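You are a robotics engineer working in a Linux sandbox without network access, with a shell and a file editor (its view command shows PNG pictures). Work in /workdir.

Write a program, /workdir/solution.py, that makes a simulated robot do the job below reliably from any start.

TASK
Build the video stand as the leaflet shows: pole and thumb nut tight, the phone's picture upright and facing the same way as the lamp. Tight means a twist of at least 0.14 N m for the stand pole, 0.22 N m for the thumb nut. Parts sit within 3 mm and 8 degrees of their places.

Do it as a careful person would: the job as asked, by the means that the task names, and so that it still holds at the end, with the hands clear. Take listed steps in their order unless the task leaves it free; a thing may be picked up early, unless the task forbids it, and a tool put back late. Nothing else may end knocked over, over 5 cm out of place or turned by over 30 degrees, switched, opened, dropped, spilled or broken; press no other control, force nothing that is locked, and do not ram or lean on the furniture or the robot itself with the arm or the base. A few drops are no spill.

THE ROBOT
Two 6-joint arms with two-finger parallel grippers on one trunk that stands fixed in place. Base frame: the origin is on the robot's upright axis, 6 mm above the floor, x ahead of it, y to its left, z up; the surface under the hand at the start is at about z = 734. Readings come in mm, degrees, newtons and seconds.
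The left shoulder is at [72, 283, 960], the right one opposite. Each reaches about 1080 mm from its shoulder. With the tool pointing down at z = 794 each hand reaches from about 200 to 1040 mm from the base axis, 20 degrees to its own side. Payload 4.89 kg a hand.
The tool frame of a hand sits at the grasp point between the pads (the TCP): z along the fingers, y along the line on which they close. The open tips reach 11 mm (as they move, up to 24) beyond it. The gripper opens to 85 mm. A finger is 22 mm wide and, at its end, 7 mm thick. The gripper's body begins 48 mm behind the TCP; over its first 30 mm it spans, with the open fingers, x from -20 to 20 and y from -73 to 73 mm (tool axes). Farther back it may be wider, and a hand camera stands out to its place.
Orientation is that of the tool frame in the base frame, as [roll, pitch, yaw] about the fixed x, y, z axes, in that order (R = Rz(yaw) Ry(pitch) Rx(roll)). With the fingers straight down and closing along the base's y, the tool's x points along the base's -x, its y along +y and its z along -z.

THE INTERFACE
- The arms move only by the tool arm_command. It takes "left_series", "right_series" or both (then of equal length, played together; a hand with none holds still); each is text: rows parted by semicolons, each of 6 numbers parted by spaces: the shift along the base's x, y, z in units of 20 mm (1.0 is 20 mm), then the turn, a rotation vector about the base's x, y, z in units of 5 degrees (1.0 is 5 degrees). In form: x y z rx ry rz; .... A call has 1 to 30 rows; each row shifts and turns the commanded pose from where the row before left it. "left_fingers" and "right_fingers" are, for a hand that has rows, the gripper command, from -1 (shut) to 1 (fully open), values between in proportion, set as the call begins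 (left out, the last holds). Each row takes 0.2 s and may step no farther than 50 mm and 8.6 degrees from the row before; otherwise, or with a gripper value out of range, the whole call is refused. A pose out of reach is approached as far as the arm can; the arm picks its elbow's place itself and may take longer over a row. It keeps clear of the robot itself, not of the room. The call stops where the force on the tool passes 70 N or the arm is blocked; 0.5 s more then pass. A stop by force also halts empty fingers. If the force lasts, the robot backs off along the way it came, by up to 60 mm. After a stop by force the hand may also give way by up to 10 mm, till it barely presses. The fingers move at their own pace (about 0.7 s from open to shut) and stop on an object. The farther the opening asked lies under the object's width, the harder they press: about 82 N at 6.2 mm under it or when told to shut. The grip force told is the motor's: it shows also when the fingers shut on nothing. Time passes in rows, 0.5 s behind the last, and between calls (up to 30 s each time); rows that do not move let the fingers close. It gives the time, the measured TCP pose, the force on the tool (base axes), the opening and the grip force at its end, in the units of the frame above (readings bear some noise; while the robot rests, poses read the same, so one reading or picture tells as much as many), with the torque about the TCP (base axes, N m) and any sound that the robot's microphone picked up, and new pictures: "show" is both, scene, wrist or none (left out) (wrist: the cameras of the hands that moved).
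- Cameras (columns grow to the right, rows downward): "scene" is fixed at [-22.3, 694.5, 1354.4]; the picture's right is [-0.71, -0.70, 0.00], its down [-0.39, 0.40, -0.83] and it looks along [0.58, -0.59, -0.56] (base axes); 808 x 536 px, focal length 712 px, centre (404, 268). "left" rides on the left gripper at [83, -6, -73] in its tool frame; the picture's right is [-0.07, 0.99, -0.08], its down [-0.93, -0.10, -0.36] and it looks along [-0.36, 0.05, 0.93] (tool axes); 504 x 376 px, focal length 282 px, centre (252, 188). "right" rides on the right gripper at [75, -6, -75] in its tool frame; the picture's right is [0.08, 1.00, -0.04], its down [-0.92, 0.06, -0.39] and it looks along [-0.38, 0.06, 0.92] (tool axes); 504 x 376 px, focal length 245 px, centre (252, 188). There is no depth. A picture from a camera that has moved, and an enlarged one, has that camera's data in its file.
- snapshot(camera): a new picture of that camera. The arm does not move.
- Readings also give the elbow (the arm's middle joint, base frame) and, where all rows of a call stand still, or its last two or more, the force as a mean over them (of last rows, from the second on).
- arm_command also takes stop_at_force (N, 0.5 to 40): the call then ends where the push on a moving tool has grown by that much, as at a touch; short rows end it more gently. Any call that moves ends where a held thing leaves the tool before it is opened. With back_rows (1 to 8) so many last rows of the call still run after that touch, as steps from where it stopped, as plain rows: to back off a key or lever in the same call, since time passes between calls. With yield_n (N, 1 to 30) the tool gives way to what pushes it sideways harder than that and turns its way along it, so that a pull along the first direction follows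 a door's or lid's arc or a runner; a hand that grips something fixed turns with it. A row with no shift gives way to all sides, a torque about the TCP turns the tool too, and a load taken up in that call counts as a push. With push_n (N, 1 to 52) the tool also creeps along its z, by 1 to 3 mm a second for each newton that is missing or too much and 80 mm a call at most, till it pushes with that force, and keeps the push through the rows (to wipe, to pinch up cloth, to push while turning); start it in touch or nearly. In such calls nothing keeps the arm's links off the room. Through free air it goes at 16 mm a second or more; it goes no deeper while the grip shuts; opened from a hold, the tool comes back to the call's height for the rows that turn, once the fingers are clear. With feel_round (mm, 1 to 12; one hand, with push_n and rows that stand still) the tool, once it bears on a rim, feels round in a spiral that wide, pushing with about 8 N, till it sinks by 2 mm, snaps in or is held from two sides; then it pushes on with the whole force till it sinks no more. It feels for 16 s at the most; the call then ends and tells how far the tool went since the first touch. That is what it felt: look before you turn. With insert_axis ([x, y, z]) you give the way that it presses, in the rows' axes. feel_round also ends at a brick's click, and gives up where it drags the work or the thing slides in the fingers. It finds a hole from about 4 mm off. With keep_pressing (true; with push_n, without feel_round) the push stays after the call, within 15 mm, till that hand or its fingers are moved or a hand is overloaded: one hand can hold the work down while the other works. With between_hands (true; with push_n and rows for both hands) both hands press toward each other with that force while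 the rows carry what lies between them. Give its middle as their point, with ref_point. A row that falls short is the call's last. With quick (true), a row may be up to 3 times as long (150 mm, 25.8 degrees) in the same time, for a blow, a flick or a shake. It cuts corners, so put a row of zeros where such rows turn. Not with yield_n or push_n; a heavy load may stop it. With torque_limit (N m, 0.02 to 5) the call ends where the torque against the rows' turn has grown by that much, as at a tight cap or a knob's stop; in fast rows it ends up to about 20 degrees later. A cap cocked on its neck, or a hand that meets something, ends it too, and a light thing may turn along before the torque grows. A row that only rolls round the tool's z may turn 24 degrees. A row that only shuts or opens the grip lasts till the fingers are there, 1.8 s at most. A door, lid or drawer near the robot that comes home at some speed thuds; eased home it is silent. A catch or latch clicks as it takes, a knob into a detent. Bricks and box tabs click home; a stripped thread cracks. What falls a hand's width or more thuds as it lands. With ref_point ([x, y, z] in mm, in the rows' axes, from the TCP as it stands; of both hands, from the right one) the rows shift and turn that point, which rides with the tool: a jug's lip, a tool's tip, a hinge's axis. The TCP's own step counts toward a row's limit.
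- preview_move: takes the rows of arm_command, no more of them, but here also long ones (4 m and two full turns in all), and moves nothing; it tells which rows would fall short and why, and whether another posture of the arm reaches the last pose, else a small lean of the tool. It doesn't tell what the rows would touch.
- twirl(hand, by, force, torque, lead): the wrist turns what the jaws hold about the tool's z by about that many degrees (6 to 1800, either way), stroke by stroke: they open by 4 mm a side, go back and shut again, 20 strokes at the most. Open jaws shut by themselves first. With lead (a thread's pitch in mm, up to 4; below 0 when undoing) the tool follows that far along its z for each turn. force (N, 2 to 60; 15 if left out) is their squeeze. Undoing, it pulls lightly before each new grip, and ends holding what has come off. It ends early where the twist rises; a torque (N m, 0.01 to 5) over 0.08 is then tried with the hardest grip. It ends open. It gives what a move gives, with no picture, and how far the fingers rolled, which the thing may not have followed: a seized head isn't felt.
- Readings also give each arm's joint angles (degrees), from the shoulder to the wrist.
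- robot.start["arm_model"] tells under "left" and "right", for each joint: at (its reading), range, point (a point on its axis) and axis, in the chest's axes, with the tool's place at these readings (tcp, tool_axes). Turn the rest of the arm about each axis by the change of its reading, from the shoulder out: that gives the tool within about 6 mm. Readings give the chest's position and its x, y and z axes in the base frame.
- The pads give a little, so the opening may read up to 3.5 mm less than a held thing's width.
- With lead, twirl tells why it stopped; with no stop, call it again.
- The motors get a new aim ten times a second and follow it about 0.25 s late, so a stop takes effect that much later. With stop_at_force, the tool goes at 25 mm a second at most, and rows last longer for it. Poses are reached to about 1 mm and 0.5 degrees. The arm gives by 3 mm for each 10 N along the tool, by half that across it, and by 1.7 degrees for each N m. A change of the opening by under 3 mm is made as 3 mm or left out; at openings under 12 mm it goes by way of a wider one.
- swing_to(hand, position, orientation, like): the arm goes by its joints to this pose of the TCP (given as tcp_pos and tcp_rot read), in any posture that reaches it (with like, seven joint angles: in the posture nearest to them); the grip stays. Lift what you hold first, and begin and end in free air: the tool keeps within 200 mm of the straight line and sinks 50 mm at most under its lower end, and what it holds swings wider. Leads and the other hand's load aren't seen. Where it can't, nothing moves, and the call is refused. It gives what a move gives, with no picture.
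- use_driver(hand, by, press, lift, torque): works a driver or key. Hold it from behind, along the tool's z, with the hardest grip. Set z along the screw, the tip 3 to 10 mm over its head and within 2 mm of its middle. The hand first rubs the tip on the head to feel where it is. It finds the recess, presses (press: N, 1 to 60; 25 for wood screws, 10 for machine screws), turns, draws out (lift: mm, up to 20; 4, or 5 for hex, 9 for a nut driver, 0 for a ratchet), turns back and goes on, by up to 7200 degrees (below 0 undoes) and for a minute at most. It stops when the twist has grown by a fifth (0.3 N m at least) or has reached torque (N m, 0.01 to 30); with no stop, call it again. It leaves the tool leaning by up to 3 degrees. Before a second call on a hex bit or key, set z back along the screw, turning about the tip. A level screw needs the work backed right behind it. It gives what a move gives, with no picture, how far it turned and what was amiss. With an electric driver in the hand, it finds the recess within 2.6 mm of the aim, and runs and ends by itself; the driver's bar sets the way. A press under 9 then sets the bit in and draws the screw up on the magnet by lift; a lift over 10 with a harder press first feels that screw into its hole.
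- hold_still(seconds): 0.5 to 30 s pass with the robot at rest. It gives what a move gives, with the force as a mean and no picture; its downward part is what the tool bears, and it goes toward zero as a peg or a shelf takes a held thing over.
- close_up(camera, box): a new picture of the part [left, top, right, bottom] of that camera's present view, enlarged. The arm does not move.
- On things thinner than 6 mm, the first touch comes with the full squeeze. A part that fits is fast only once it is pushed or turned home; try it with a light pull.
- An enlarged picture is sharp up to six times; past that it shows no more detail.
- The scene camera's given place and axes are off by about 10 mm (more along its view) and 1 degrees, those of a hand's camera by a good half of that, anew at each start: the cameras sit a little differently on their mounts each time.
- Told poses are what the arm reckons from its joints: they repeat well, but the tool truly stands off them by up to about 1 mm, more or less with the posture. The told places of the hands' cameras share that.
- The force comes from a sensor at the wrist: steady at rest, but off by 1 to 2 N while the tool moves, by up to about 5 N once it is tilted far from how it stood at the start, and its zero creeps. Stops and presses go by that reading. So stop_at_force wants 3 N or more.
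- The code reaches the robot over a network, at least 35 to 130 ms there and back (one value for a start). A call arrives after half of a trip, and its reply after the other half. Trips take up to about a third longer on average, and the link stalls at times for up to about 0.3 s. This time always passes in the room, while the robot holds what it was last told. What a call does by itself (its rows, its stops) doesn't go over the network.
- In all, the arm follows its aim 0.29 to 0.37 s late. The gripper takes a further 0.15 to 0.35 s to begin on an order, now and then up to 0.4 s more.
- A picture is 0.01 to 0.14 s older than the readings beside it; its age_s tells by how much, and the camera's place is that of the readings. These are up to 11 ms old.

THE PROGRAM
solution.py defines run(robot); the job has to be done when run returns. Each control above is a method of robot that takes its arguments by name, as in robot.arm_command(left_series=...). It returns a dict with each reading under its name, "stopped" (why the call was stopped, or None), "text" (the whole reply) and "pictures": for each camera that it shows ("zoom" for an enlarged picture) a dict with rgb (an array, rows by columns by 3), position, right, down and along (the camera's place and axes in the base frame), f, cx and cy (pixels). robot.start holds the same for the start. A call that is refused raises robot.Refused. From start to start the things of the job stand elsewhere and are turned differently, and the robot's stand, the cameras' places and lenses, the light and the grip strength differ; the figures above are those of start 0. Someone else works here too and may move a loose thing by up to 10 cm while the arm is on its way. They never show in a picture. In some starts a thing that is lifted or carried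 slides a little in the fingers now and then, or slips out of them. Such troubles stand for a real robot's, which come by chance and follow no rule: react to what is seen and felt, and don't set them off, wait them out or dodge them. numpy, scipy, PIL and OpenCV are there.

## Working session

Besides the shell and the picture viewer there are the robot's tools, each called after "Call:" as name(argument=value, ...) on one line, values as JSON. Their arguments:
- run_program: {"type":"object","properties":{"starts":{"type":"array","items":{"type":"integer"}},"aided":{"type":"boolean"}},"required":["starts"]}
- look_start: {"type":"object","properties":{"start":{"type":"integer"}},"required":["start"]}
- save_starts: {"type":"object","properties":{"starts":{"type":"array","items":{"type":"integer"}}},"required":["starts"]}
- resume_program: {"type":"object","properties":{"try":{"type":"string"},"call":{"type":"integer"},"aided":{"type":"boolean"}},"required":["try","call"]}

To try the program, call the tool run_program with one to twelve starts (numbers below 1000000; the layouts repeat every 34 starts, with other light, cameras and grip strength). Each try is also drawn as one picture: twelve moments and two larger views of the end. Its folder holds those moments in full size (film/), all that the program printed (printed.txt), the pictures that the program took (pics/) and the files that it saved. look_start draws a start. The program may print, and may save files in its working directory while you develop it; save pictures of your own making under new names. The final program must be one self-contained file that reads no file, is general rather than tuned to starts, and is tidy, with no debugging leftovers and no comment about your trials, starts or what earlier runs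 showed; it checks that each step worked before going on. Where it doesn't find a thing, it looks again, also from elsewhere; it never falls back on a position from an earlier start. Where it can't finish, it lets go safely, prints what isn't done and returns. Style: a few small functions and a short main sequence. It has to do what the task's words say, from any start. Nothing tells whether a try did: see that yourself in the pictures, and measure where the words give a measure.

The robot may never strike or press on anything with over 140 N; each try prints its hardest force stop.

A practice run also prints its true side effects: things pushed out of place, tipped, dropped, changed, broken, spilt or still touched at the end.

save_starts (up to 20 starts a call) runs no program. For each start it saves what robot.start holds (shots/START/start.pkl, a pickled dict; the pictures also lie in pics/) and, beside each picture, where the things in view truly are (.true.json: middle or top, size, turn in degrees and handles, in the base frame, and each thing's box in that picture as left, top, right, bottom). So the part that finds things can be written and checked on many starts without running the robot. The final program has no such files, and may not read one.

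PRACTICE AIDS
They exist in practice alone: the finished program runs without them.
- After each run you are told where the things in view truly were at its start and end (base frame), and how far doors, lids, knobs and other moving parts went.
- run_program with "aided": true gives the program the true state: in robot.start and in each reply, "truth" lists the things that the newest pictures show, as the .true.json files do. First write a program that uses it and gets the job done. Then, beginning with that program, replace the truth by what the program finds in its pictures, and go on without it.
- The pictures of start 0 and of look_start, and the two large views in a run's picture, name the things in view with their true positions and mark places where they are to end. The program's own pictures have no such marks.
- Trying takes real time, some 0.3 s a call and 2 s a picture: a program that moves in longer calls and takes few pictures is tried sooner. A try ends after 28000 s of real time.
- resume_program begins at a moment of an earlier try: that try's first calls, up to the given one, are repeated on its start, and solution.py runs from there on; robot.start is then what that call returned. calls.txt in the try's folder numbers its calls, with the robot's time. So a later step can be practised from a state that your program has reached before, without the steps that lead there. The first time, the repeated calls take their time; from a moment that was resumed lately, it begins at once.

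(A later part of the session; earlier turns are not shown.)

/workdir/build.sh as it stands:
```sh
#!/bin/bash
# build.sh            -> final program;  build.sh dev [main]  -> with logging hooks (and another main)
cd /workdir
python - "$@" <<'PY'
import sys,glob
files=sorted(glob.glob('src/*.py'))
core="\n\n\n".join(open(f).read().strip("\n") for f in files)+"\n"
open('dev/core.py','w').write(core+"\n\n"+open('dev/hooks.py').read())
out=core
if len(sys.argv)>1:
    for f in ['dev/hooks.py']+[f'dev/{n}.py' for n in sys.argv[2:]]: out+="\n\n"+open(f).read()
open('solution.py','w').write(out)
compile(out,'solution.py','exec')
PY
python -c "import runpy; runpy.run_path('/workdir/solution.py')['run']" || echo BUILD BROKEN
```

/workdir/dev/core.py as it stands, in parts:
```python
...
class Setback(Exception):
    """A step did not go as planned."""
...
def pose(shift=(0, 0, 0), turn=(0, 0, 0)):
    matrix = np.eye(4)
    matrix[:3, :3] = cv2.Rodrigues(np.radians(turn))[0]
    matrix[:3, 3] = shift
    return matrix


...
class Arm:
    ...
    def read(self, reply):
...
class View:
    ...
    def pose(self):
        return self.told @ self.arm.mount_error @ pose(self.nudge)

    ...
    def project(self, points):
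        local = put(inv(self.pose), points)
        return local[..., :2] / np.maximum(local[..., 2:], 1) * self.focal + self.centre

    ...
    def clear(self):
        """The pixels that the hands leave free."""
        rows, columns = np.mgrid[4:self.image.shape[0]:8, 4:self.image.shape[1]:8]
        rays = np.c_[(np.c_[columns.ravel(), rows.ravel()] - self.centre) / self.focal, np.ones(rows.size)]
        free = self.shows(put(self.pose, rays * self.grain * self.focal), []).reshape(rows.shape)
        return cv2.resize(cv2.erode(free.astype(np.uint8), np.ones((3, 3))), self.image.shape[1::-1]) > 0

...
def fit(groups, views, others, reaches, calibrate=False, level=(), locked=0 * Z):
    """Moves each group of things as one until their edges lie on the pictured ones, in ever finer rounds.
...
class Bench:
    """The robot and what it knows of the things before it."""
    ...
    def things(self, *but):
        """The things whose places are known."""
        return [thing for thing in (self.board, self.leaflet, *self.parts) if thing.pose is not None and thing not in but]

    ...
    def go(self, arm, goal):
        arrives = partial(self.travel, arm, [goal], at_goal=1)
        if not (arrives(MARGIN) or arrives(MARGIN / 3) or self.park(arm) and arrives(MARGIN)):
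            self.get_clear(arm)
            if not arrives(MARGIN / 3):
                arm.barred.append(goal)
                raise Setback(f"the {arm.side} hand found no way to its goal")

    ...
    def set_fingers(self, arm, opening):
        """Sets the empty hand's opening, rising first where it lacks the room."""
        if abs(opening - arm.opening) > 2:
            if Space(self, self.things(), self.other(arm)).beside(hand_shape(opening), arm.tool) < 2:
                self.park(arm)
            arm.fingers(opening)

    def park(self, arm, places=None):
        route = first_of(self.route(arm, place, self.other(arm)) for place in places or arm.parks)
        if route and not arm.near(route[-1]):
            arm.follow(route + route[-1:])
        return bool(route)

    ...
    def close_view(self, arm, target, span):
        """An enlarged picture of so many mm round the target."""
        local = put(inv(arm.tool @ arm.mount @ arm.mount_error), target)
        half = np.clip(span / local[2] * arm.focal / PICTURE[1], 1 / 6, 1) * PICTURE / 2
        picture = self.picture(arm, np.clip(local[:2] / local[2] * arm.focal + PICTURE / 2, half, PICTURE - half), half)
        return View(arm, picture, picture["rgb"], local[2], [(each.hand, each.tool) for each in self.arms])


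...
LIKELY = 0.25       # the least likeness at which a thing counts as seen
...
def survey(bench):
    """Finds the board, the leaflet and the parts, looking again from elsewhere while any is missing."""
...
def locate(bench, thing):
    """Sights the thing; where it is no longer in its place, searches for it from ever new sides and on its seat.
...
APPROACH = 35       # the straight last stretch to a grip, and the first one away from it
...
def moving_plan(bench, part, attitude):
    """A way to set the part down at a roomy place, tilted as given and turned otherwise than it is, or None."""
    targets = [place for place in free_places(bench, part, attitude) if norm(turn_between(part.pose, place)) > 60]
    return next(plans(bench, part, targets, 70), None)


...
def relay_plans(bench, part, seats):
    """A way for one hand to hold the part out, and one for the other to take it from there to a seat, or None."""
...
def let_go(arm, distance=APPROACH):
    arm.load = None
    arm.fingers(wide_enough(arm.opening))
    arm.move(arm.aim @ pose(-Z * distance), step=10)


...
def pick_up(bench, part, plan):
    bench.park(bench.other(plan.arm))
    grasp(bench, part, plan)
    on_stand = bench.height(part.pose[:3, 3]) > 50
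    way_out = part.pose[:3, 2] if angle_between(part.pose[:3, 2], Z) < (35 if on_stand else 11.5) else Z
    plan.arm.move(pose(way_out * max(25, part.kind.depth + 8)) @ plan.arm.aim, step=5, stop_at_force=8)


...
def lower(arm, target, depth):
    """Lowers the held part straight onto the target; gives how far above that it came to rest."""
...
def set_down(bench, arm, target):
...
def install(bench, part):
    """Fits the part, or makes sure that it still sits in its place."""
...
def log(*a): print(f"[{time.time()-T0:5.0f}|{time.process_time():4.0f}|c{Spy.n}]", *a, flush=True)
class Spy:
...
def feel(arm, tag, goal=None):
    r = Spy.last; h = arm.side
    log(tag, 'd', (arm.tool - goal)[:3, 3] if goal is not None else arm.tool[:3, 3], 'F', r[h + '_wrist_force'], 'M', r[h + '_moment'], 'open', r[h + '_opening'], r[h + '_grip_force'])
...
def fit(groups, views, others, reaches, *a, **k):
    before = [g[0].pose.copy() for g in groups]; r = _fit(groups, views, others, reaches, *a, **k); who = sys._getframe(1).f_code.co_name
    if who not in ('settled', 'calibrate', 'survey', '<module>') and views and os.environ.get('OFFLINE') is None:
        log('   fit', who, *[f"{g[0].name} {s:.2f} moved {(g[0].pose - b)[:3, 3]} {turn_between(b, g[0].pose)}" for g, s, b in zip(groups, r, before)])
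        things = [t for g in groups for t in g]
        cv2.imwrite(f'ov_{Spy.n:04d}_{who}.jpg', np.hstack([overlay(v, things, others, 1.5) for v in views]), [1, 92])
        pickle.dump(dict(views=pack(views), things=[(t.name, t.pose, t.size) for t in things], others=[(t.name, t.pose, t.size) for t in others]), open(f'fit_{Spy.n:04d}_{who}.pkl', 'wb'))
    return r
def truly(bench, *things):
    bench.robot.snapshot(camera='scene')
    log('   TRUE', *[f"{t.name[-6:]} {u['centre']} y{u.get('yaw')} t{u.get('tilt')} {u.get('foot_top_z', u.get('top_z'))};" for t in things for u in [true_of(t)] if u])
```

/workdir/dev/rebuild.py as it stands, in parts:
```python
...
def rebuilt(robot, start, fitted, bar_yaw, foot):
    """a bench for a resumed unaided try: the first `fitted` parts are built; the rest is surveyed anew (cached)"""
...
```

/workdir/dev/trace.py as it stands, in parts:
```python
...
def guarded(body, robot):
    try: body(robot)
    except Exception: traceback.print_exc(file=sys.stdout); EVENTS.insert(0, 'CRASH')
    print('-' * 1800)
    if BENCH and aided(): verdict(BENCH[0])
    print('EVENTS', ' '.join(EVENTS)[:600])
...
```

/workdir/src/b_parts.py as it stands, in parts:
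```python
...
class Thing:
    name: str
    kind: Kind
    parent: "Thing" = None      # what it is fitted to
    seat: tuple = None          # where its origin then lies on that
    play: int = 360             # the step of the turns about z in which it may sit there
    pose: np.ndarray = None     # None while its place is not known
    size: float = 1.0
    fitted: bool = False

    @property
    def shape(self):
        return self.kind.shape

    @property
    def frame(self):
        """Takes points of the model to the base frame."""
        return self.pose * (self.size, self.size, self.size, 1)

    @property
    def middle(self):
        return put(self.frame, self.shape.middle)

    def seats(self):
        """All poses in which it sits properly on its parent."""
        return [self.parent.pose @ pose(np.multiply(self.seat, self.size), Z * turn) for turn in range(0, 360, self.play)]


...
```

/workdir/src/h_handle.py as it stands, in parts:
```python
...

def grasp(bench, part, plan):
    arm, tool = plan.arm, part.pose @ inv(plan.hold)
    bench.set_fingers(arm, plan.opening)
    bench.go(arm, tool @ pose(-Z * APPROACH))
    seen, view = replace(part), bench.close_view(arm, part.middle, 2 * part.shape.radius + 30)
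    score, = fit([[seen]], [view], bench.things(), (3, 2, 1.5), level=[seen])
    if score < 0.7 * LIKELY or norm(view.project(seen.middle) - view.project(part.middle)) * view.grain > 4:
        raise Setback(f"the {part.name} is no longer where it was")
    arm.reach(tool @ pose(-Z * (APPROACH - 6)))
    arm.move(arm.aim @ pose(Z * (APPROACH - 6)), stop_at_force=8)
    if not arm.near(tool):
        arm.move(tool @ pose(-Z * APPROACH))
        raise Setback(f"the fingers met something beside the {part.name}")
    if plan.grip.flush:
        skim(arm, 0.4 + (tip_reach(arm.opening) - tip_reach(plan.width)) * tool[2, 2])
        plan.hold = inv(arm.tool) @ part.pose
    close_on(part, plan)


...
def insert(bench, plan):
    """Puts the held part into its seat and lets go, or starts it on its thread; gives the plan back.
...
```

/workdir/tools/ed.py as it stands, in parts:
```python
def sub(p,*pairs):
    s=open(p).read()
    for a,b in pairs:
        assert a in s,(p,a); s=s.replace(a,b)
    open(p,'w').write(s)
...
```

```bash
cd /workdir && python - <<'EOF'
import sys; sys.path.insert(0,'tools')
from ed import sub
sub('src/b_parts.py',("""    fitted: bool = False

    @property
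    def shape""","""    fitted: bool = False
    doubted: np.ndarray = np.inf        # where its middle was when it last seemed to have been moved

    @property
    def shape"""))
sub('src/h_handle.py',("""def grasp(bench, part, plan):
    arm, tool = plan.arm, part.pose @ inv(plan.hold)
    bench.set_fingers(arm, plan.opening)
    bench.go(arm, tool @ pose(-Z * APPROACH))
    seen, view = replace(part), bench.close_view(arm, part.middle, 2 * part.shape.radius + 30)
    score, = fit([[seen]], [view], bench.things(), (3, 2, 1.5), level=[seen])
    if score < 0.7 * LIKELY or norm(view.project(seen.middle) - view.project(part.middle)) * view.grain > 4:
        raise Setback(f"the {part.name} is no longer where it was")
""","""def still_there(bench, arm, part):
    seen, view = replace(part), bench.close_view(arm, part.middle, 2 * part.shape.radius + 30)
    score, = fit([[seen]], [view], bench.things(), (3, 2, 1.5), level=[seen])
    return score > 0.7 * LIKELY and norm(view.project(seen.middle) - view.project(part.middle)) * view.grain < 4


def grasp(bench, part, plan):
    \"\"\"Takes hold of the part after a last look; where that has misled before, the guarded approach has to tell.\"\"\"
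    arm, tool = plan.arm, part.pose @ inv(plan.hold)
    bench.set_fingers(arm, plan.opening)
    bench.go(arm, tool @ pose(-Z * APPROACH))
    if norm(part.middle - part.doubted) > 3 and not still_there(bench, arm, part):
        part.doubted = part.middle
        raise Setback(f"the {part.name} is no longer where it was")
"""))
EOF
cat > dev/main_z.py <<'EOF'
def body(robot):
    b=rebuilt(robot,640058,10,-93,(447,-88,758))
    for p in b.parts[10:]:
        install(b,p); truly(b,p)
    for a in 2*b.arms: b.park(a)
def run(robot): guarded(body, Spy(robot))
EOF
./build.sh dev trace rebuild main_z; cat dev/trace.py | head -80; sed -n 780,790p runs/058_start640058/calls.txt | cut -c1-200
```

```text
import traceback
BENCH = []; TIGHT = []
def traced(name, before=None, after=None):
    f = globals()[name]
    def g(*a, **k):
        if before: before(*a, **k)
        r = f(*a, **k)
        if after: after(r, *a, **k)
        return r
    globals()[name] = g
def short(part): return part.name.replace(' ', '_').replace("'", '')
def aided(): return bool(Spy.truth)
traced('survey', lambda b: BENCH.append(b), lambda r, b: (log('surveyed; missing', [p.name for p in b.parts if p.pose is None], 'k %.3f' % b.board.size), save_state(b, 'survey')))
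traced('install', lambda b, p: (log('=====', p.name), save_state(b, short(p) + '_again' * bool(p.fitted))))
traced('grasp', lambda b, p, plan: (log('grasp', p.name, plan.arm.side, 'cost %.1f w %.1f lean %.0f/%.0f' % (plan.cost, plan.width, lean(p.pose @ inv(plan.hold)), lean(plan.target @ inv(plan.hold))), 'err', error_of(p) if aided() else '')),
       lambda r, b, p, plan: feel(plan.arm, '   held', p.pose @ inv(plan.hold)))
traced('lower', None, lambda r, arm, target, depth: feel(arm, '   lowered %.1f' % r, target @ inv(arm.hold)))
def _ti(r, part, plan, torque, push):
    b = BENCH[0]; feel(plan.arm, '   tighten %s %.2f push %d roll %.0f' % (r, torque, push, plan.arm.roll), on_axis(plan.arm, part))
    log('   Mz', ' '.join(MZ)); MZ.clear()
    if not r: EVENTS.append(f'c{Spy.n} loose')
    if aided(): truly(b, *b.parts[:4]); TIGHT.append([(true_of(b.parts[i]) or {}).get('yaw') for i in (0, 1, 3)])
def _t0(part, plan, *a):
    MZ.clear(); feel(plan.arm, '   snug roll %.0f' % plan.arm.roll, on_axis(plan.arm, part))
    if aided(): truly(BENCH[0], *BENCH[0].parts[:4])
traced('tighten', _t0, _ti)
MZ = []; _follow = Arm.follow
def _fo(arm, poses, opening=None, **o):
    r = _follow(arm, poses, opening, **o)
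    if 'push_n' in o: MZ.append('%d' % round(100 * arm.moment[2]))
    return r
Arm.follow = _fo
traced('set_down', lambda b, arm, t: log('set_down', arm.load.name, t[:3, 3], 'tilt %.0f' % angle_between(t[:3, 2], Z)))
traced('shove', lambda b, p, arm, tool, shift: (EVENTS.append(f'c{Spy.n} shove'), log('shove', p.name, arm.side, 'lean %.0f' % lean(tool), shift, error_of(p) if aided() else '')), lambda r, b, p, *a: aided() and report(b, p))
traced('hand_over', lambda b, p, *a: log('hand_over', p.name))
traced('sweep', lambda b, bearings: log('sweep', bearings))
traced('sight', None, lambda r, b, t, least: log('   sight', t.name, len(r), 'views', 'LOST' if t.pose is None else error_of(t) if aided() else t.middle))
def verdict(b):
    for c in ('scene', 'left', 'right'): b.robot.snapshot(camera=c)
    T = {p.name: true_of(p) if p.pose is not None else None for p in b.parts}; out = []; bad = []
    def frame(p):
        t = T[p.name]; sym = p.kind.symmetry; own = heading(p.pose)
        yaw = own if sym == ROUND else own + (t['yaw'] - own + sym / 2) % sym - sym / 2 if p.kind is not LAMP else t['yaw'] - 90 * round((t['yaw'] - own) / 90)
        return pose(t['centre'], Z * yaw) @ pose(-p.shape.middle * p.size)
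    for p in b.parts[1:]:
        if not T[p.name] or not T[p.parent.name]: bad.append(p.name + '?'); continue
        d = put(inv(frame(p.parent)), frame(p)[:3, 3]) - np.multiply(p.seat, p.size); tilt = T[p.name].get('tilt') or 0
        out += ['%s %.1f/%d' % (p.name[-5:], norm(d), tilt)] * bool(norm(d) > 1.9 or tilt > 2)
        if norm(d) > 2.6 or tilt > 6: bad.append(p.name)
    for p in b.parts[8], b.parts[13]:
        if T[p.name] and T['cross bar']:
            d = (T[p.name]['yaw'] - T['cross bar']['yaw'] + 180) % 360 - 180; out.append('yaw %d' % d)
            if abs(d) > 5: bad.append(p.name + ' yaw')
    out.append('turns %s' % [T[n] and T[n].get('yaw') for n in ('stand foot', 'stand pole', 'thumb nut')] + ' were %s' % TIGHT[-1:])
    log('VERDICT', 'OK' if not bad else f'BAD {bad}', '|', ' '.join(out))
def guarded(body, robot):
    try: body(robot)
    except Exception: traceback.print_exc(file=sys.stdout); EVENTS.insert(0, 'CRASH')
    print('-' * 1800)
    if BENCH and aided(): verdict(BENCH[0])
    print('EVENTS', ' '.join(EVENTS)[:600])
_print = print; EVENTS = []
def print(*a, **k):
    if a and str(a[0]).startswith(('Trying', 'Stopped')): EVENTS.append(f'c{Spy.n} ' + a[0].replace('Trying again: ', ''))
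    _print(*a, **k)
_run = run
def run(robot): guarded(_run, Spy(robot))
def resume_with(robot, path):
    global Bench, survey
    robot = Spy(robot); b = load_state(robot, path); BENCH.append(b)
    _install = install; Bench = lambda r: b; survey = lambda b: None
    done = [p for p in b.parts if p.fitted]; globals()['install'] = lambda b, p: done.remove(p) if p in done else _install(b, p)
    if b.parts[1].fitted:
        _ls = locate_stand
        def once(b): globals()['locate_stand'] = _ls
        globals()['locate_stand'] = once
    guarded(_run, robot)
traced('press_home', lambda b, p: aided() and truly(b, p.parent, p), lambda r, b, p: aided() and truly(b, p.parent, p))
_move = Arm.move
def _mo(arm, goal, step=45, **o):
780 1588.1 s arm_command
781 1589.2 s hold_still
782 1589.3 s close_up
783 1594.6 s arm_command
784 1595.7 s hold_still
785 1595.8 s close_up
786 1600.6 s arm_command
787 1602.6 s arm_command
788 1607.2 s arm_command
789 1608.3 s hold_still
790 1610.7 s arm_command
```

Call:
resume_program(try="058_start640058", call=785, aided=true)

```text
start 640058: the program ran to its end; ended at 2353 s after 431 calls; force stops 0; side effects: none; picture: runs/062_start640058/film.png
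truly, at the start (base frame, mm): stand foot middle [447.0, -88.0, 758.0], turned -173.0 degrees; cross bar middle [341.0, -38.0, 750.0], turned 92.0 degrees; riser middle [384.0, 149.0, 764.0], turned 34.0 degrees; riser middle [598.0, 81.0, 752.0], turned -13.0 degrees; phone cradle middle [335.0, 160.0, 760.0], turned 111.0 degrees; demo phone middle [532.0, -263.0, 776.0], turned 92.0 degrees; video lamp middle [532.0, 223.0, 774.0], turned 168.0 degrees; amber diffuser middle [327.0, -207.0, 773.0], turned -88.0 degrees; lamp battery middle [492.0, -282.0, 773.0], turned -69.0 degrees; microphone holder middle [366.0, -177.0, 762.0], turned -9.0 degrees; microphone middle [479.0, -390.0, 765.0], turned -14.0 degrees; windscreen middle [552.0, -84.0, 763.0]; stand pole middle [434.0, 126.0, 757.0], turned 20.0 degrees; thumb nut middle [325.0, 302.0, 743.0], turned 111.0 degrees; video stand leaflet middle [765.0, 1.0, 865.0], turned -83.0 degrees; beige work board middle [430.0, -35.0, 745.0], turned -88.0 degrees
truly, at the end (base frame, mm): stand foot middle [447.0, -88.0, 758.0], turned -168.0 degrees; cross bar middle [426.0, -86.0, 827.0], turned -92.0 degrees; riser middle [442.0, -192.0, 842.0], turned -2.0 degrees; riser middle [452.0, 18.0, 842.0], turned -3.0 degrees; phone cradle middle [399.0, -85.0, 838.0], turned 87.0 degrees; demo phone middle [399.0, -84.0, 872.0], turned -93.0 degrees; video lamp middle [457.0, 17.0, 880.0], turned -93.0 degrees; amber diffuser middle [444.0, 18.0, 894.0], turned 87.0 degrees; lamp battery middle [467.0, 17.0, 895.0], turned -93.0 degrees; microphone holder middle [442.0, -192.0, 868.0], turned -2.0 degrees; microphone middle [442.0, -192.0, 900.0], turned -18.0 degrees; windscreen middle [442.0, -192.0,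 925.0]; stand pole middle [447.0, -88.0, 803.0], turned 42.0 degrees; thumb nut middle [447.0, -88.0, 841.0], turned -57.0 degrees
[  853|  64|c416]    fit measure demo phone 0.44 moved [-0.   0.   0.1] [-0.  0.  0.] phone cradle 0.44 moved [ 0.3 -0.  -1.1] [ 0.   0.  -0.1]
[  870|  64|c421]    lowered 0.9 d [-0.1 -0.1  0.9] F [-0.2, 1.1, 0.8] M [-0.13, 0.02, 0.02] open 8.3 64.6
[  875|  64|c425]    fit sits demo phone 0.53 moved [-0.6  0.5 -0.3] [-0.1  0.1  0.3] phone cradle 0.46 moved [-0.2  0.3  0.1] [-0.   0.  -0.2]
The demo phone is in its place.
[  877|  64|c426]    TRUE  phone [399.0, -84.0, 872.0] y-93.0 t0 [840.0, 904.0];
--------------------------------------------------------------------------------------------------------------------------------------------------------------------------------------------------------------------------------------------------------------------------------------------------------------------------------------------------------------------------------------------------------------------------------------------------------------------------------------------------------------------------------------------------------------------------------------------------------------------------------------------------------------------------------------------------------------------------------------------------------------------------------------------------------------------------------------------------------------------------------------------------------------------------------------------------------------------------------------------------------------------------------------------------------------------------------------------------------------------------------------------------------------------------------------------------------------------------------------------------------------------------------------------------------------------------------------------------------------------------------------------------------------------------------------------------------------------------------------------------------------------------------------------------------------------------------------------------------------------------------------------------------------------------------------------------------------------------------------------------------------------------------------------------------------------------------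----------------------------------------
[  885|  65|c431] VERDICT OK | yaw -1 yaw -1 turns [-168.0, 42.0, -57.0] were []
EVENTS c81 the amber diffuser slipped out of the fingers. c179 the amber diffuser slipped out of the fingers.
```

```bash
cd /workdir && grep -v " fit " runs/062_start640058/printed.txt | cut -c1-220 | head -80; sed -n 60,100p runs/062_start640058/calls.txt
```

```text
[    9|   1|c4] sweep (0, 90, 180, -90)
[   52|   4|c54] k 0.9977257934025173
[   72|  15|c55] STATE rebuilt
[   72|  15|c55] ===== amber diffuser
[   72|  15|c55] STATE amber_diffuser
[   90|  17|c67]    sight amber diffuser 2 views [-0.1  0.1 -0.3  0.   0. ]
[   90|  17|c67] hand_over amber diffuser
[   90|  17|c67] grasp amber diffuser right cost 1.7 w 61.9 lean 0/45 err [-0.1  0.1 -0.3  0.   0. ]
[  101|  17|c77]      pull d [-0.7  1.5  3.9] F [0.3, 0.6, 0.8] M [-0.03, 0.08, -0.01] open 72.4 0.1
[  105|  17|c79]    held d [-0.  -0.   0.4] F [0.1, 0.7, 1.4] M [-0.08, 0.01, -0.02] open 62.1 50.5
[  113|  18|c81]    < arm_command [] heard: thud | stopped in row 8 (right hand): the held thing left the tool; the commanded pose is now the measured one
Trying again: the amber diffuser slipped out of the fingers.
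[  138|  25|c94]    sight amber diffuser 2 views LOST
[  138|  25|c94] sweep [ 25 125 -75]
[  191|  29|c139]    sight amber diffuser 2 views [-0.4  0.  -0.   0.   0. ]
[  195|  30|c140] grasp amber diffuser left cost 5.5 w 61.9 lean 15/15 err [-0.4  0.  -0.   0.   0. ]
[  204|  30|c147]      pull d [ 0.2 -0.4  5. ] F [-0.4, -0.3, 1.1] M [0.1, -0.03, -0.02] open 72.1 0.4
[  209|  30|c149]    held d [-0.1 -0.1  0.3] F [-0.7, -0.8, 0.9] M [0.13, -0.06, 0.0] open 61.5 51.4
[  213|  30|c150] set_down amber diffuser [356.7  75.  745.8] tilt 90
[  236|  31|c158]    lowered 0.3 d [-0.3 -0.   0.3] F [-0.4, -0.9, 0.5] M [0.15, -0.1, 0.0] open 61.5 50.7
[  245|  32|c167]    sight amber diffuser 2 views [-1.1  0.9  0.7  0.   0. ]
[  246|  32|c167] hand_over amber diffuser
[  248|  32|c168] grasp amber diffuser left cost 0.7 w 61.9 lean 0/45 err [-1.1  0.9  0.7  0.   0. ]
[  257|  32|c175]      pull d [-0.1  0.1  1.5] F [-0.1, -0.8, 2.9] M [0.11, -0.03, 0.02] open 72.4 1.0
[  262|  32|c177]    held d [0.  0.  0.4] F [0.1, -0.9, 0.0] M [0.12, 0.01, -0.01] open 61.5 42.2
[  273|  33|c179]    < arm_command [] heard: thud | stopped in row 20 (left hand): the held thing left the tool; the commanded pose is now the measured one
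Trying again: the amber diffuser slipped out of the fingers.
[  295|  40|c192]    sight amber diffuser 2 views LOST
[  295|  40|c192] sweep [ 25 125 -75]
[  342|  44|c237]    sight amber diffuser 2 views [-0.6 -0.   0.4  0.   0. ]
[  342|  44|c237] hand_over amber diffuser
[  345|  45|c238] grasp amber diffuser left cost 5.1 w 61.9 lean 0/45 err [-0.6 -0.   0.4  0.  -0. ]
[  354|  45|c246]      pull d [0.  0.1 2. ] F [-0.6, -0.8, 0.7] M [0.13, -0.09, 0.01] open 72.1 0.2
[  360|  45|c248]    held d [ 0.1 -0.   0.2] F [-0.6, -0.3, 0.8] M [0.11, -0.06, 0.0] open 61.5 51.2
[  379|  45|c256] grasp amber diffuser right cost 4.8 w 3.0 lean 47/0 err [ 0.6 -1.9  1.6  0.  -0.1]
[  394|  46|c265]    held d [-0.3  0.2  0.1] F [2.4, -5.5, -2.5] M [0.85, 0.19, 0.33] open 2.7 76.0
[  448|  47|c281]    lowered 0.9 d [-0.2  0.4  0.9] F [-0.1, 1.2, 1.3] M [-0.2, 0.02, -0.01] open 2.7 76.2
The amber diffuser is in its place.
[  454|  47|c286]    TRUE ffuser [444.0, 18.0, 895.0] y87.0 t1 [866.0, 923.0];
[  454|  47|c286] ===== lamp battery
[  454|  47|c286] STATE lamp_battery
[  472|  49|c299]    sight lamp battery 2 views [-0.3 -0.5  0.5  0.3  0. ]
[  475|  50|c300] grasp lamp battery right cost 4.0 w 35.3 lean 15/15 err [-0.3 -0.5  0.5  0.3  0. ]
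[  485|  50|c308]    held d [0.5 0.  0.1] F [-0.4, 2.2, 0.6] M [-0.26, -0.02, 0.07] open 36.0 79.9
[  508|  51|c318]    lowered 0.6 d [-0.3 -0.   0.6] F [-0.6, 1.6, 0.6] M [-0.18, -0.04, 0.04] open 36.0 80.1
The lamp battery is in its place.
[  514|  52|c323]    TRUE attery [467.0, 17.0, 895.0] y-93.0 t0 [866.0, 924.0];
[  514|  52|c323] ===== windscreen
[  514|  52|c323] STATE windscreen
[  538|  54|c338]    sight windscreen 2 views [ 0.   0.2 -0.6  0.   0. ]
[  543|  55|c339] grasp windscreen right cost 0.9 w 32.9 lean 0/0 err [ 0.   0.2 -0.6  0.   0. ]
[  559|  56|c349]    held d [ 0.4 -0.2  0.4] F [0.0, 0.9, 1.1] M [-0.08, 0.04, 0.0] open 28.4 0.4
[  692|  57|c361]    lowered -2.6 d [-0.3  0.2 -2.6] F [-0.4, 0.5, 1.7] M [-0.03, 0.02, 0.0] open 28.4 0.7
[  711|  57|c364]    TRUE ophone [442.0, -192.0, 900.0] y-18.0 t0 [867.0, 932.0]; screen [442.0, -192.0, 925.0] yNone tNone 943.0;
[  738|  57|c368]       press False d [1.2 0.5 0.6] F [0.3, 0.8, 3.1] M [-0.09, 0.09, 0.01] open 0.0 72.5
[  742|  57|c370]    TRUE ophone [442.0, -193.0, 899.0] y-18.0 t0 [867.0, 932.0]; screen [442.0, -193.0, 923.0] yNone tNone 940.0;
[  756|  57|c372]    TRUE ophone [442.0, -192.0, 900.0] y-18.0 t0 [867.0, 932.0]; screen [442.0, -192.0, 925.0] yNone tNone 943.0;
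The windscreen is in its place.
[  786|  59|c387]    TRUE screen [442.0, -192.0, 925.0] yNone tNone 943.0;
[  786|  59|c387] ===== demo phone
[  786|  59|c387] STATE demo_phone
[  810|  61|c399]    sight demo phone 2 views [ 0.3 -0.4 -0.6 -0.   0. ]
[  810|  61|c399] grasp demo phone right cost 0.4 w 8.4 lean 0/0 err [ 0.3 -0.4 -0.6 -0.   0. ]
[  828|  61|c408]    held d [ 0.   0.3 -0.3] F [-0.6, 1.1, 0.5] M [-0.15, -0.03, 0.0] open 8.3 64.6
[  870|  64|c421]    lowered 0.9 d [-0.1 -0.1  0.9] F [-0.2, 1.1, 0.8] M [-0.13, 0.02, 0.02] open 8.3 64.6
The demo phone is in its place.
[  877|  64|c426]    TRUE  phone [399.0, -84.0, 872.0] y-93.0 t0 [840.0, 904.0];
----------------------------------------------------------------------------------------------------------------------------------------------------------------------------------------------------------------------------
[  885|  65|c431] VERDICT OK | yaw -1 yaw -1 turns [-168.0, 42.0, -57.0] were []
EVENTS c81 the amber diffuser slipped out of the fingers. c179 the amber diffuser slipped out of the fingers.
60 63.4 s close_up
61 63.5 s close_up
62 63.6 s close_up
63 63.7 s close_up
64 98.5 s arm_command
65 99.6 s hold_still
66 99.7 s close_up
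67 103.5 s arm_command
68 104.7 s hold_still
69 104.8 s close_up
70 108.2 s arm_command
71 109.3 s hold_still
72 109.4 s close_up
73 112.2 s arm_command
74 113.3 s hold_still
75 113.5 s close_up
76 120.1 s arm_command
77 122.3 s arm_command
78 124.9 s arm_command
79 126.0 s hold_still
80 126.1 s close_up
81 127.3 s arm_command
82 129.5 s arm_command
83 131.0 s arm_command
84 133.2 s arm_command
85 137.5 s arm_command
86 138.6 s hold_still
87 143.1 s arm_command
88 144.2 s hold_still
89 144.3 s close_up
90 144.4 s close_up
91 146.7 s arm_command
92 147.9 s arm_command
93 149.1 s arm_command
94 150.2 s arm_command
95 153.4 s arm_command
96 154.8 s arm_command
97 156.6 s arm_command
98 158.2 s arm_command
99 162.2 s arm_command
100 163.3 s hold_still
```

View /workdir/runs/062_start640058/film.png

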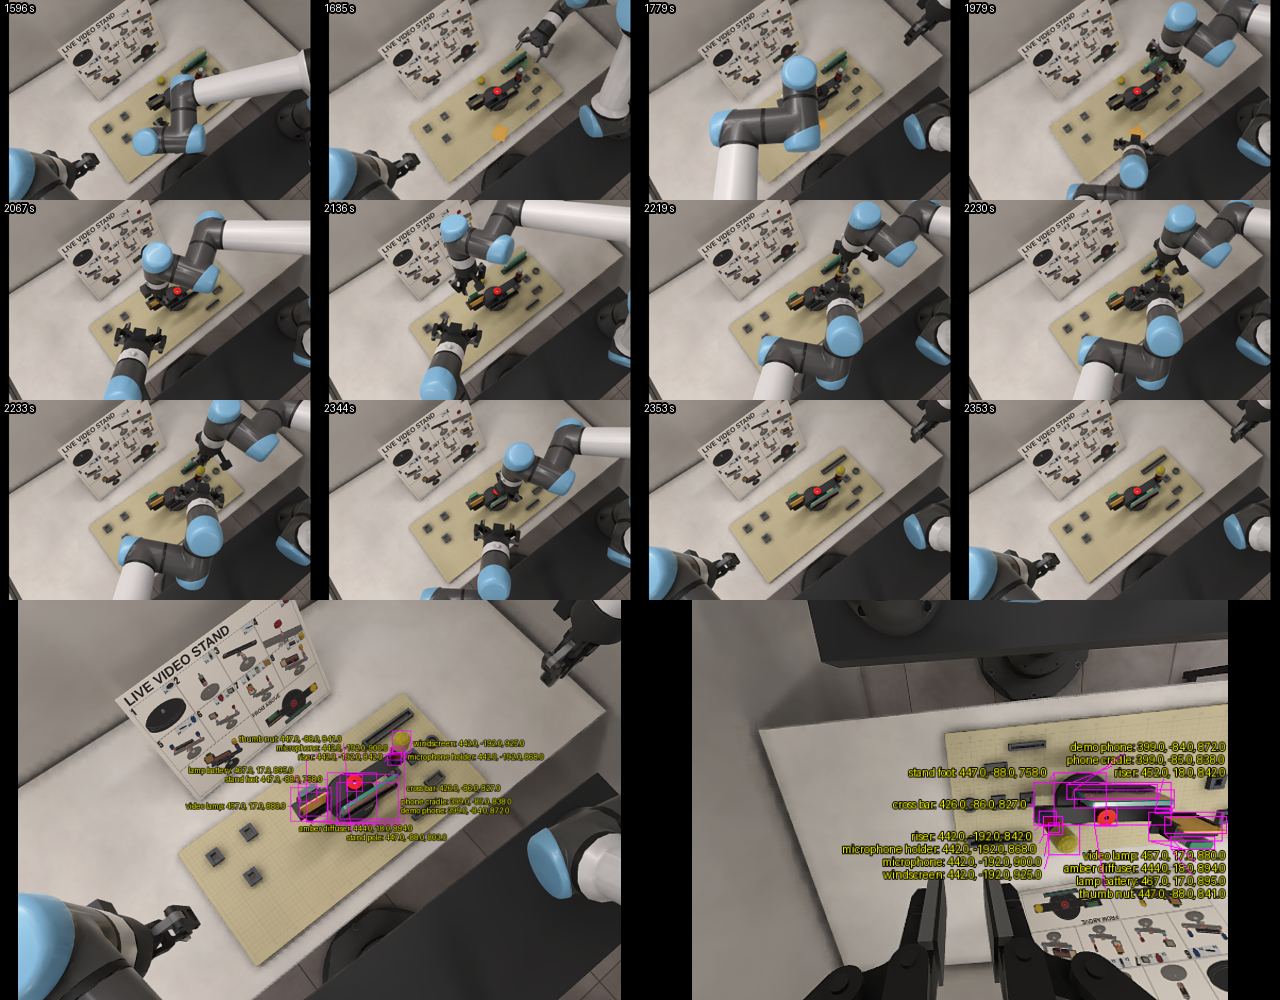

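```bash
cd /workdir && cat > dev/main_z.py <<'EOF'
def body(robot):
    b=Bench(robot); survey(b); d=b.parts[10]
    locate(b,d); plan=moving_plan(b,d,pose(turn=X*50)) or moving_plan(b,d,pose(turn=X*35)); pick_up(b,d,plan); set_down(b,plan.arm,plan.target); d.pose=None
    _skim=skim; res=[]
    for gap,squeeze in [(0.4,5),(0,3),(0,8),(0.4,3),(0,5),(0.8,5)]*2:
        globals()['skim']=lambda arm,g: _skim(arm,g-0.4+gap)
        try:
            for a in b.arms: a.barred.clear()
            locate(b,d); home=d.pose
            seat=pose((500,0,870),Z*90)
            first,second=relay_plans(b,d,[seat,seat@pose(turn=Z*180)])
            first.grip=replace(first.grip,squeeze=squeeze); arm=first.arm
            pick_up(b,d,first); b.go(arm,first.target@inv(first.hold)); arm.read(robot.hold_still(seconds=10)); feel(arm,'at meeting')
            b.go(arm,pose(Z*30)@home@inv(arm.hold)); lower(arm,home,10); let_go(arm); d.pose=home
            res.append(f'{gap}/{squeeze}/{arm.side[0]}:ok')
        except Exception as e:
            res.append(f'{gap}/{squeeze}:{str(e)[-25:]}')
        log('RESULT',res[-1])
    EVENTS.extend(res); BENCH.clear()
def run(robot): guarded(body, Spy(robot))
EOF
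./build.sh dev trace main_z
```

```text
(no output)
```

Call:
run_program(starts=[372090,51924], aided=true)

```text
start 372090: the program ran to its end; ended at 1048 s after 523 calls; force stops 0; side effects: none; picture: runs/063_start372090/film.png
truly, at the start (base frame, mm): stand foot middle [646.0, -131.0, 771.0], turned -82.0 degrees; cross bar middle [518.0, -116.0, 763.0], turned 91.0 degrees; riser middle [722.0, 184.0, 756.0], turned -40.0 degrees; riser middle [774.0, -160.0, 765.0], turned -29.0 degrees; phone cradle middle [747.0, 55.0, 761.0], turned 90.0 degrees; demo phone middle [691.0, -331.0, 788.0], turned 91.0 degrees; video lamp middle [675.0, 47.0, 786.0], turned 161.0 degrees; amber diffuser middle [511.0, -279.0, 785.0], turned -82.0 degrees; lamp battery middle [551.0, -287.0, 785.0], turned 47.0 degrees; microphone holder middle [601.0, -10.0, 774.0], turned 2.0 degrees; microphone middle [651.0, -472.0, 777.0], turned -137.0 degrees; windscreen middle [568.0, -490.0, 764.0]; stand pole middle [608.0, 147.0, 770.0], turned 55.0 degrees; thumb nut middle [387.0, 141.0, 754.0], turned 101.0 degrees; beige work board middle [592.0, -108.0, 759.0], turned -82.0 degrees
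truly, at the end (base frame, mm): stand foot middle [645.0, -131.0, 771.0], turned -82.0 degrees; cross bar middle [517.0, -116.0, 763.0], turned 91.0 degrees; riser middle [722.0, 184.0, 756.0], turned -40.0 degrees; riser middle [774.0, -160.0, 765.0], turned -29.0 degrees; phone cradle middle [747.0, 55.0, 761.0], turned 90.0 degrees; demo phone middle [688.0, -332.0, 788.0], turned 90.0 degrees; video lamp middle [675.0, 47.0, 786.0], turned 161.0 degrees; amber diffuser middle [489.0, 76.0, 759.0], turned 0.0 degrees; lamp battery middle [548.0, -286.0, 785.0], turned 47.0 degrees; microphone holder middle [600.0, -10.0, 774.0], turned 2.0 degrees; microphone middle [651.0, -472.0, 777.0], turned -137.0 degrees; windscreen middle [568.0, -490.0, 764.0]; stand pole middle [607.0, 148.0, 770.0], turned 54.0 degrees; thumb nut middle [387.0, 141.0, 754.0], turned 101.0 degrees; beige work board middle [590.0, -108.0, 759.0], turned -82.0 degrees
  0.4  0.  -0. ]
[ 1155| 144|c507]    fit still_there amber diffuser 0.62 moved [-0.1 -0.  -0.3] [ 0.  -0.  -0.1]
[ 1161| 144|c511]      pull d [-0.4 -0.3  2.5] F [-1.0, 0.1, 2.1] M [-0.03, -0.15, 0.02] open 69.1 0.0
[ 1164| 144|c513]    held d [-0.1 -0.1  0.3] F [-1.2, -0.1, 0.9] M [0.03, -0.16, 0.0] open 58.8 36.6
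[ 1191| 144|c517] at meeting d [ 499.4   22.4 1063.3] F [-1.1, 0.7, -0.2] M [0.04, -0.14, 0.1] open 58.3 36.1
[ 1209| 144|c521]    lowered 0.3 d [-0.2 -0.2  0.3] F [-0.7, -0.4, 2.2] M [0.01, -0.1, 0.02] open 58.3 36.8
[ 1212| 144|c523] RESULT 0.8/5/l:ok
------------------------------------------------------------------------------------------------------------------------------------------------------------------------------------------------------------------------------------------------------------------------------------------------------------------------------------------------------------------------------------------------------------------------------------------------------------------------------------------------------------------------------------------------------------------------------------------------------------------------------------------------------------------------------------------------------------------------------------------------------------------------------------------------------------------------------------------------------------------------------------------------------------------------------------------------------------------------------------------------------------------------------------------------------------------------------------------------------------------------------------------------------------------------------------------------------------------------------------------------------------------------------------------------------------------------------------------------------------------------------------------------------------------------------------------------------------------------------------------------------------------------------------------------------------------------------------------------------------------------------------------------------------------------------------------------------------------------------------------------------------------------------------------------------------------------------------------------------------------------
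EVENTS 0.4/5/l:ok 0/3/l:ok 0/8/l:ok 0.4/3/l:ok 0/5/l:ok 0.8/5/l:ok 0.4/5/l:ok 0/3/l:ok 0/8/l:ok 0.4/3/l:ok 0/5/l:ok 0.8/5/l:ok

start 51924: the program ran to its end; ended at 881 s after 472 calls; force stops 0; side effects: none; picture: runs/063_start51924/film.png
truly, at the start (base frame, mm): stand foot middle [637.0, -18.0, 763.0], turned -66.0 degrees; cross bar middle [524.0, -37.0, 756.0], turned 96.0 degrees; riser middle [643.0, -331.0, 769.0], turned 59.0 degrees; riser middle [513.0, -327.0, 769.0], turned 51.0 degrees; phone cradle middle [447.0, 233.0, 765.0], turned 89.0 degrees; demo phone middle [723.0, -240.0, 781.0], turned 96.0 degrees; video lamp middle [686.0, 371.0, 767.0], turned 164.0 degrees; amber diffuser middle [521.0, -201.0, 777.0], turned -84.0 degrees; lamp battery middle [791.0, -227.0, 766.0], turned -128.0 degrees; microphone holder middle [777.0, -280.0, 767.0], turned -134.0 degrees; microphone middle [578.0, 112.0, 781.0], turned -57.0 degrees; windscreen middle [663.0, -166.0, 768.0]; stand pole middle [714.0, 73.0, 762.0], turned -8.0 degrees; thumb nut middle [776.0, 251.0, 746.0], turned -80.0 degrees; beige work board middle [607.0, -28.0, 751.0], turned -84.0 degrees
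truly, at the end (base frame, mm): stand foot middle [637.0, -18.0, 763.0], turned -66.0 degrees; cross bar middle [524.0, -37.0, 756.0], turned 96.0 degrees; riser middle [643.0, -331.0, 769.0], turned 59.0 degrees; riser middle [513.0, -327.0, 769.0], turned 51.0 degrees; phone cradle middle [447.0, 233.0, 765.0], turned 89.0 degrees; demo phone middle [723.0, -240.0, 781.0], turned 96.0 degrees; video lamp middle [686.0, 371.0, 767.0], turned 164.0 degrees; amber diffuser middle [546.0, -23.0, 763.0], turned -93.0 degrees; lamp battery middle [791.0, -227.0, 766.0], turned -128.0 degrees; microphone holder middle [777.0, -280.0, 767.0], turned -134.0 degrees; microphone middle [578.0, 112.0, 781.0], turned -57.0 degrees; windscreen middle [663.0, -166.0, 768.0]; stand pole middle [714.0, 73.0, 762.0], turned -8.0 degrees; thumb nut middle [776.0, 251.0, 746.0], turned -80.0 degrees; beige work board middle [607.0, -28.0, 751.0], turned -84.0 degrees; video stand leaflet middle [977.0, 22.0, 871.0], turned -85.0 degrees
0.67 moved [-0.5 -0.2  0.8] [ 0. -0. -0.]
[ 1001| 128|c465]      pull d [ 0.5 -0.1  3.4] F [0.7, 0.6, 1.2] M [-0.06, 0.06, 0.05] open 70.4 0.2
[ 1004| 128|c467]    held d [0.  0.  0.2] F [-0.7, 0.5, 3.0] M [-0.15, -0.05, 0.01] open 59.6 28.6
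[ 1029| 128|c471] at meeting d [ 499.8  -23.  1063.1] F [1.2, 0.3, 1.1] M [-0.13, 0.14, 0.08] open 59.6 29.5
[ 1034| 128|c472]    < arm_command [] stopped in row 17 (right hand): the held thing left the tool; the commanded pose is now the measured one
[ 1034| 128|c472] RESULT 0.8/5:lipped out of the fingers
------------------------------------------------------------------------------------------------------------------------------------------------------------------------------------------------------------------------------------------------------------------------------------------------------------------------------------------------------------------------------------------------------------------------------------------------------------------------------------------------------------------------------------------------------------------------------------------------------------------------------------------------------------------------------------------------------------------------------------------------------------------------------------------------------------------------------------------------------------------------------------------------------------------------------------------------------------------------------------------------------------------------------------------------------------------------------------------------------------------------------------------------------------------------------------------------------------------------------------------------------------------------------------------------------------------------------------------------------------------------------------------------------------------------------------------------------------------------------------------------------------------------------------------------------------------------------------------------------------------------------------------------------------------------------------------------------------------------------------------------------------------------------------------------------------------------------------------------------------------------
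EVENTS 0.4/5/r:ok 0/3/r:ok 0/8/r:ok 0.4/3/r:ok 0/5/r:ok 0.8/5/r:ok 0.4/5/r:ok 0/3/r:ok 0/8/r:ok 0.4/3/r:ok 0/5/r:ok 0.8/5:lipped out of the fingers
```

```bash
cd /workdir && sed -i 's/skim(arm, 0.4 + (tip_reach/skim(arm, 0.2 + (tip_reach/' src/h_handle.py && ./build.sh && cat dev/par.sh && (time dev/par.sh fake.py $(seq 0 31) 33) 2>&1 | cut -c1-200 | tail -50
```

```text
#!/bin/bash
# par.sh script args... : splits the args over two processes
cd /workdir/dev; export OMP_NUM_THREADS=1 OPENBLAS_NUM_THREADS=1; s=$1; shift; a=(); b=(); i=0
for x in "$@"; do if (( i++ % 2 )); then b+=($x); else a+=($x); fi; done
python $s "${a[@]}" > /tmp/a.txt 2>&1 & python $s "${b[@]}" > /tmp/b.txt 2>&1; wait; cat /tmp/a.txt /tmp/b.txt
Still running in the background as job /tmp/bash_jobs.1000/c42827f55aeb (pid 16319).
```

```bash
cat /tmp/bash_jobs.1000/c42827f55aeb/stdout | tail -45; cd /workdir; cp solution.py dev/final_v3.py; grep -n "open(\|pickle\|import " solution.py
```

```text
#!/bin/bash
# par.sh script args... : splits the args over two processes
cd /workdir/dev; export OMP_NUM_THREADS=1 OPENBLAS_NUM_THREADS=1; s=$1; shift; a=(); b=(); i=0
for x in "$@"; do if (( i++ % 2 )); then b+=($x); else a+=($x); fi; done
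python $s "${a[@]}" > /tmp/a.txt 2>&1 & python $s "${b[@]}" > /tmp/b.txt 2>&1; wait; cat /tmp/a.txt /tmp/b.txt
0: d pole r10.7 30/60 DOWN NOWATCH l0.2 0/0 9s; o lamp RELAY r19.3 3/45 l1.2 45/0; ophone r12.4 51/45; | faults 4
2:  riser l1.5 0/0 DOWN l7.8 45/45; o lamp l1.6 19/19 DOWN RELAY l0.2 4/67 r1.4 68/0; | faults 0
4:  riser l1.9 0/0 DOWN l8.3 45/45; ophone !! Trying again: no grip on the microphone is within reach. !! Trying again: no grip on the microphone is within reach. !! Trying again: no grip on the micro
6: | faults 0
8: d pole l0.2 0/0 DOWN l7.8 30/60 DOWN l0.5 0/0 8s; mb nut l4.2 14/15 DOWN l1.9 0/0 11s; | faults 0
10: | faults 0
12: | faults 0
14: ffuser r2.1 3/0 DOWN l2.8 0/0; | faults 0
16:  riser l7.7 60/30 !! Trying again: the left hand found no way to its goal. l7.8 45/45; cradle RELAY l1.8 0/45 r4.6 45/0; | faults 0
18: | faults 0
20: d pole l6.8 60/30 DOWN l0.0 0/0 9s; | faults 0
22: | faults 0
24: holder r7.8 30/60 DOWN r1.3 0/0 8s; | faults 0
26: | faults 0
28: d pole l6.0 15/15 DOWN l7.1 45/45 DOWN r0.4 0/0 9s;  riser l1.0 0/0 DOWN l8.2 45/45; | faults 0
30: | faults 0
33: attery r0.9 0/0 DOWN l8.2 45/45 DOWN l3.5 15/15 10s; | faults 0
1: ffuser r1.9 3/0 DOWN l2.7 0/0; | faults 0
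3: o lamp RELAY l1.9 18/44 r1.0 44/0; | faults 0
5: d pole l14.1 33/60 DOWN r0.4 0/0; | faults 0
7: | faults 0
9: d pole l7.9 21/21 DOWN l7.0 45/45 DOWN l0.3 0/0; ss bar l0.7 0/0(riser) DOWN r1.2 0/0; | faults 0
11: | faults 0
13: ss bar r0.3 0/0(riser) DOWN l2.1 0/0; attery r13.3 45/45; | faults 0
15: d pole l1.1 0/0 DOWN l6.9 45/45 DOWN l0.1 0/0 11s; | faults 0
17: d pole l0.2 0/0 DOWN l8.1 30/60 DOWN l0.0 0/0; | faults 0
19: d pole l1.5 0/0 DOWN l6.9 45/45 DOWN l0.3 0/0 10s; | faults 0
21: cradle RELAY r11.7 38/45 l4.1 45/0; | faults 0
23: | faults 0
25: d pole l1.8 16/16 DOWN l12.1 46/60 DOWN l0.1 0/0 11s; ss bar l0.4 0/0(creen) DOWN l0.7 0/0; | faults 0
27: | faults 0
29: d pole l1.5 0/0 DOWN l7.3 45/45 DOWN r0.4 0/0 10s; | faults 0
31: d pole l0.2 0/0 DOWN l9.5 30/60 DOWN r0.6 0/0 10s; ss bar l0.5 0/0(radle) DOWN r1.2 0/0; | faults 0

real	9m49.763s
user	17m38.499s
sys	0m0.526s
7:from contextlib import suppress
8:from dataclasses import dataclass, replace
9:from functools import cached_property, lru_cache, partial
10:from itertools import islice, pairwise, product
12:import cv2
13:import numpy as np
14:from numpy.linalg import inv, norm
15:from scipy import ndimage
16:from scipy.spatial import ConvexHull, KDTree
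17:from scipy.spatial.distance import cdist
18:from scipy.spatial.transform import Rotation
```

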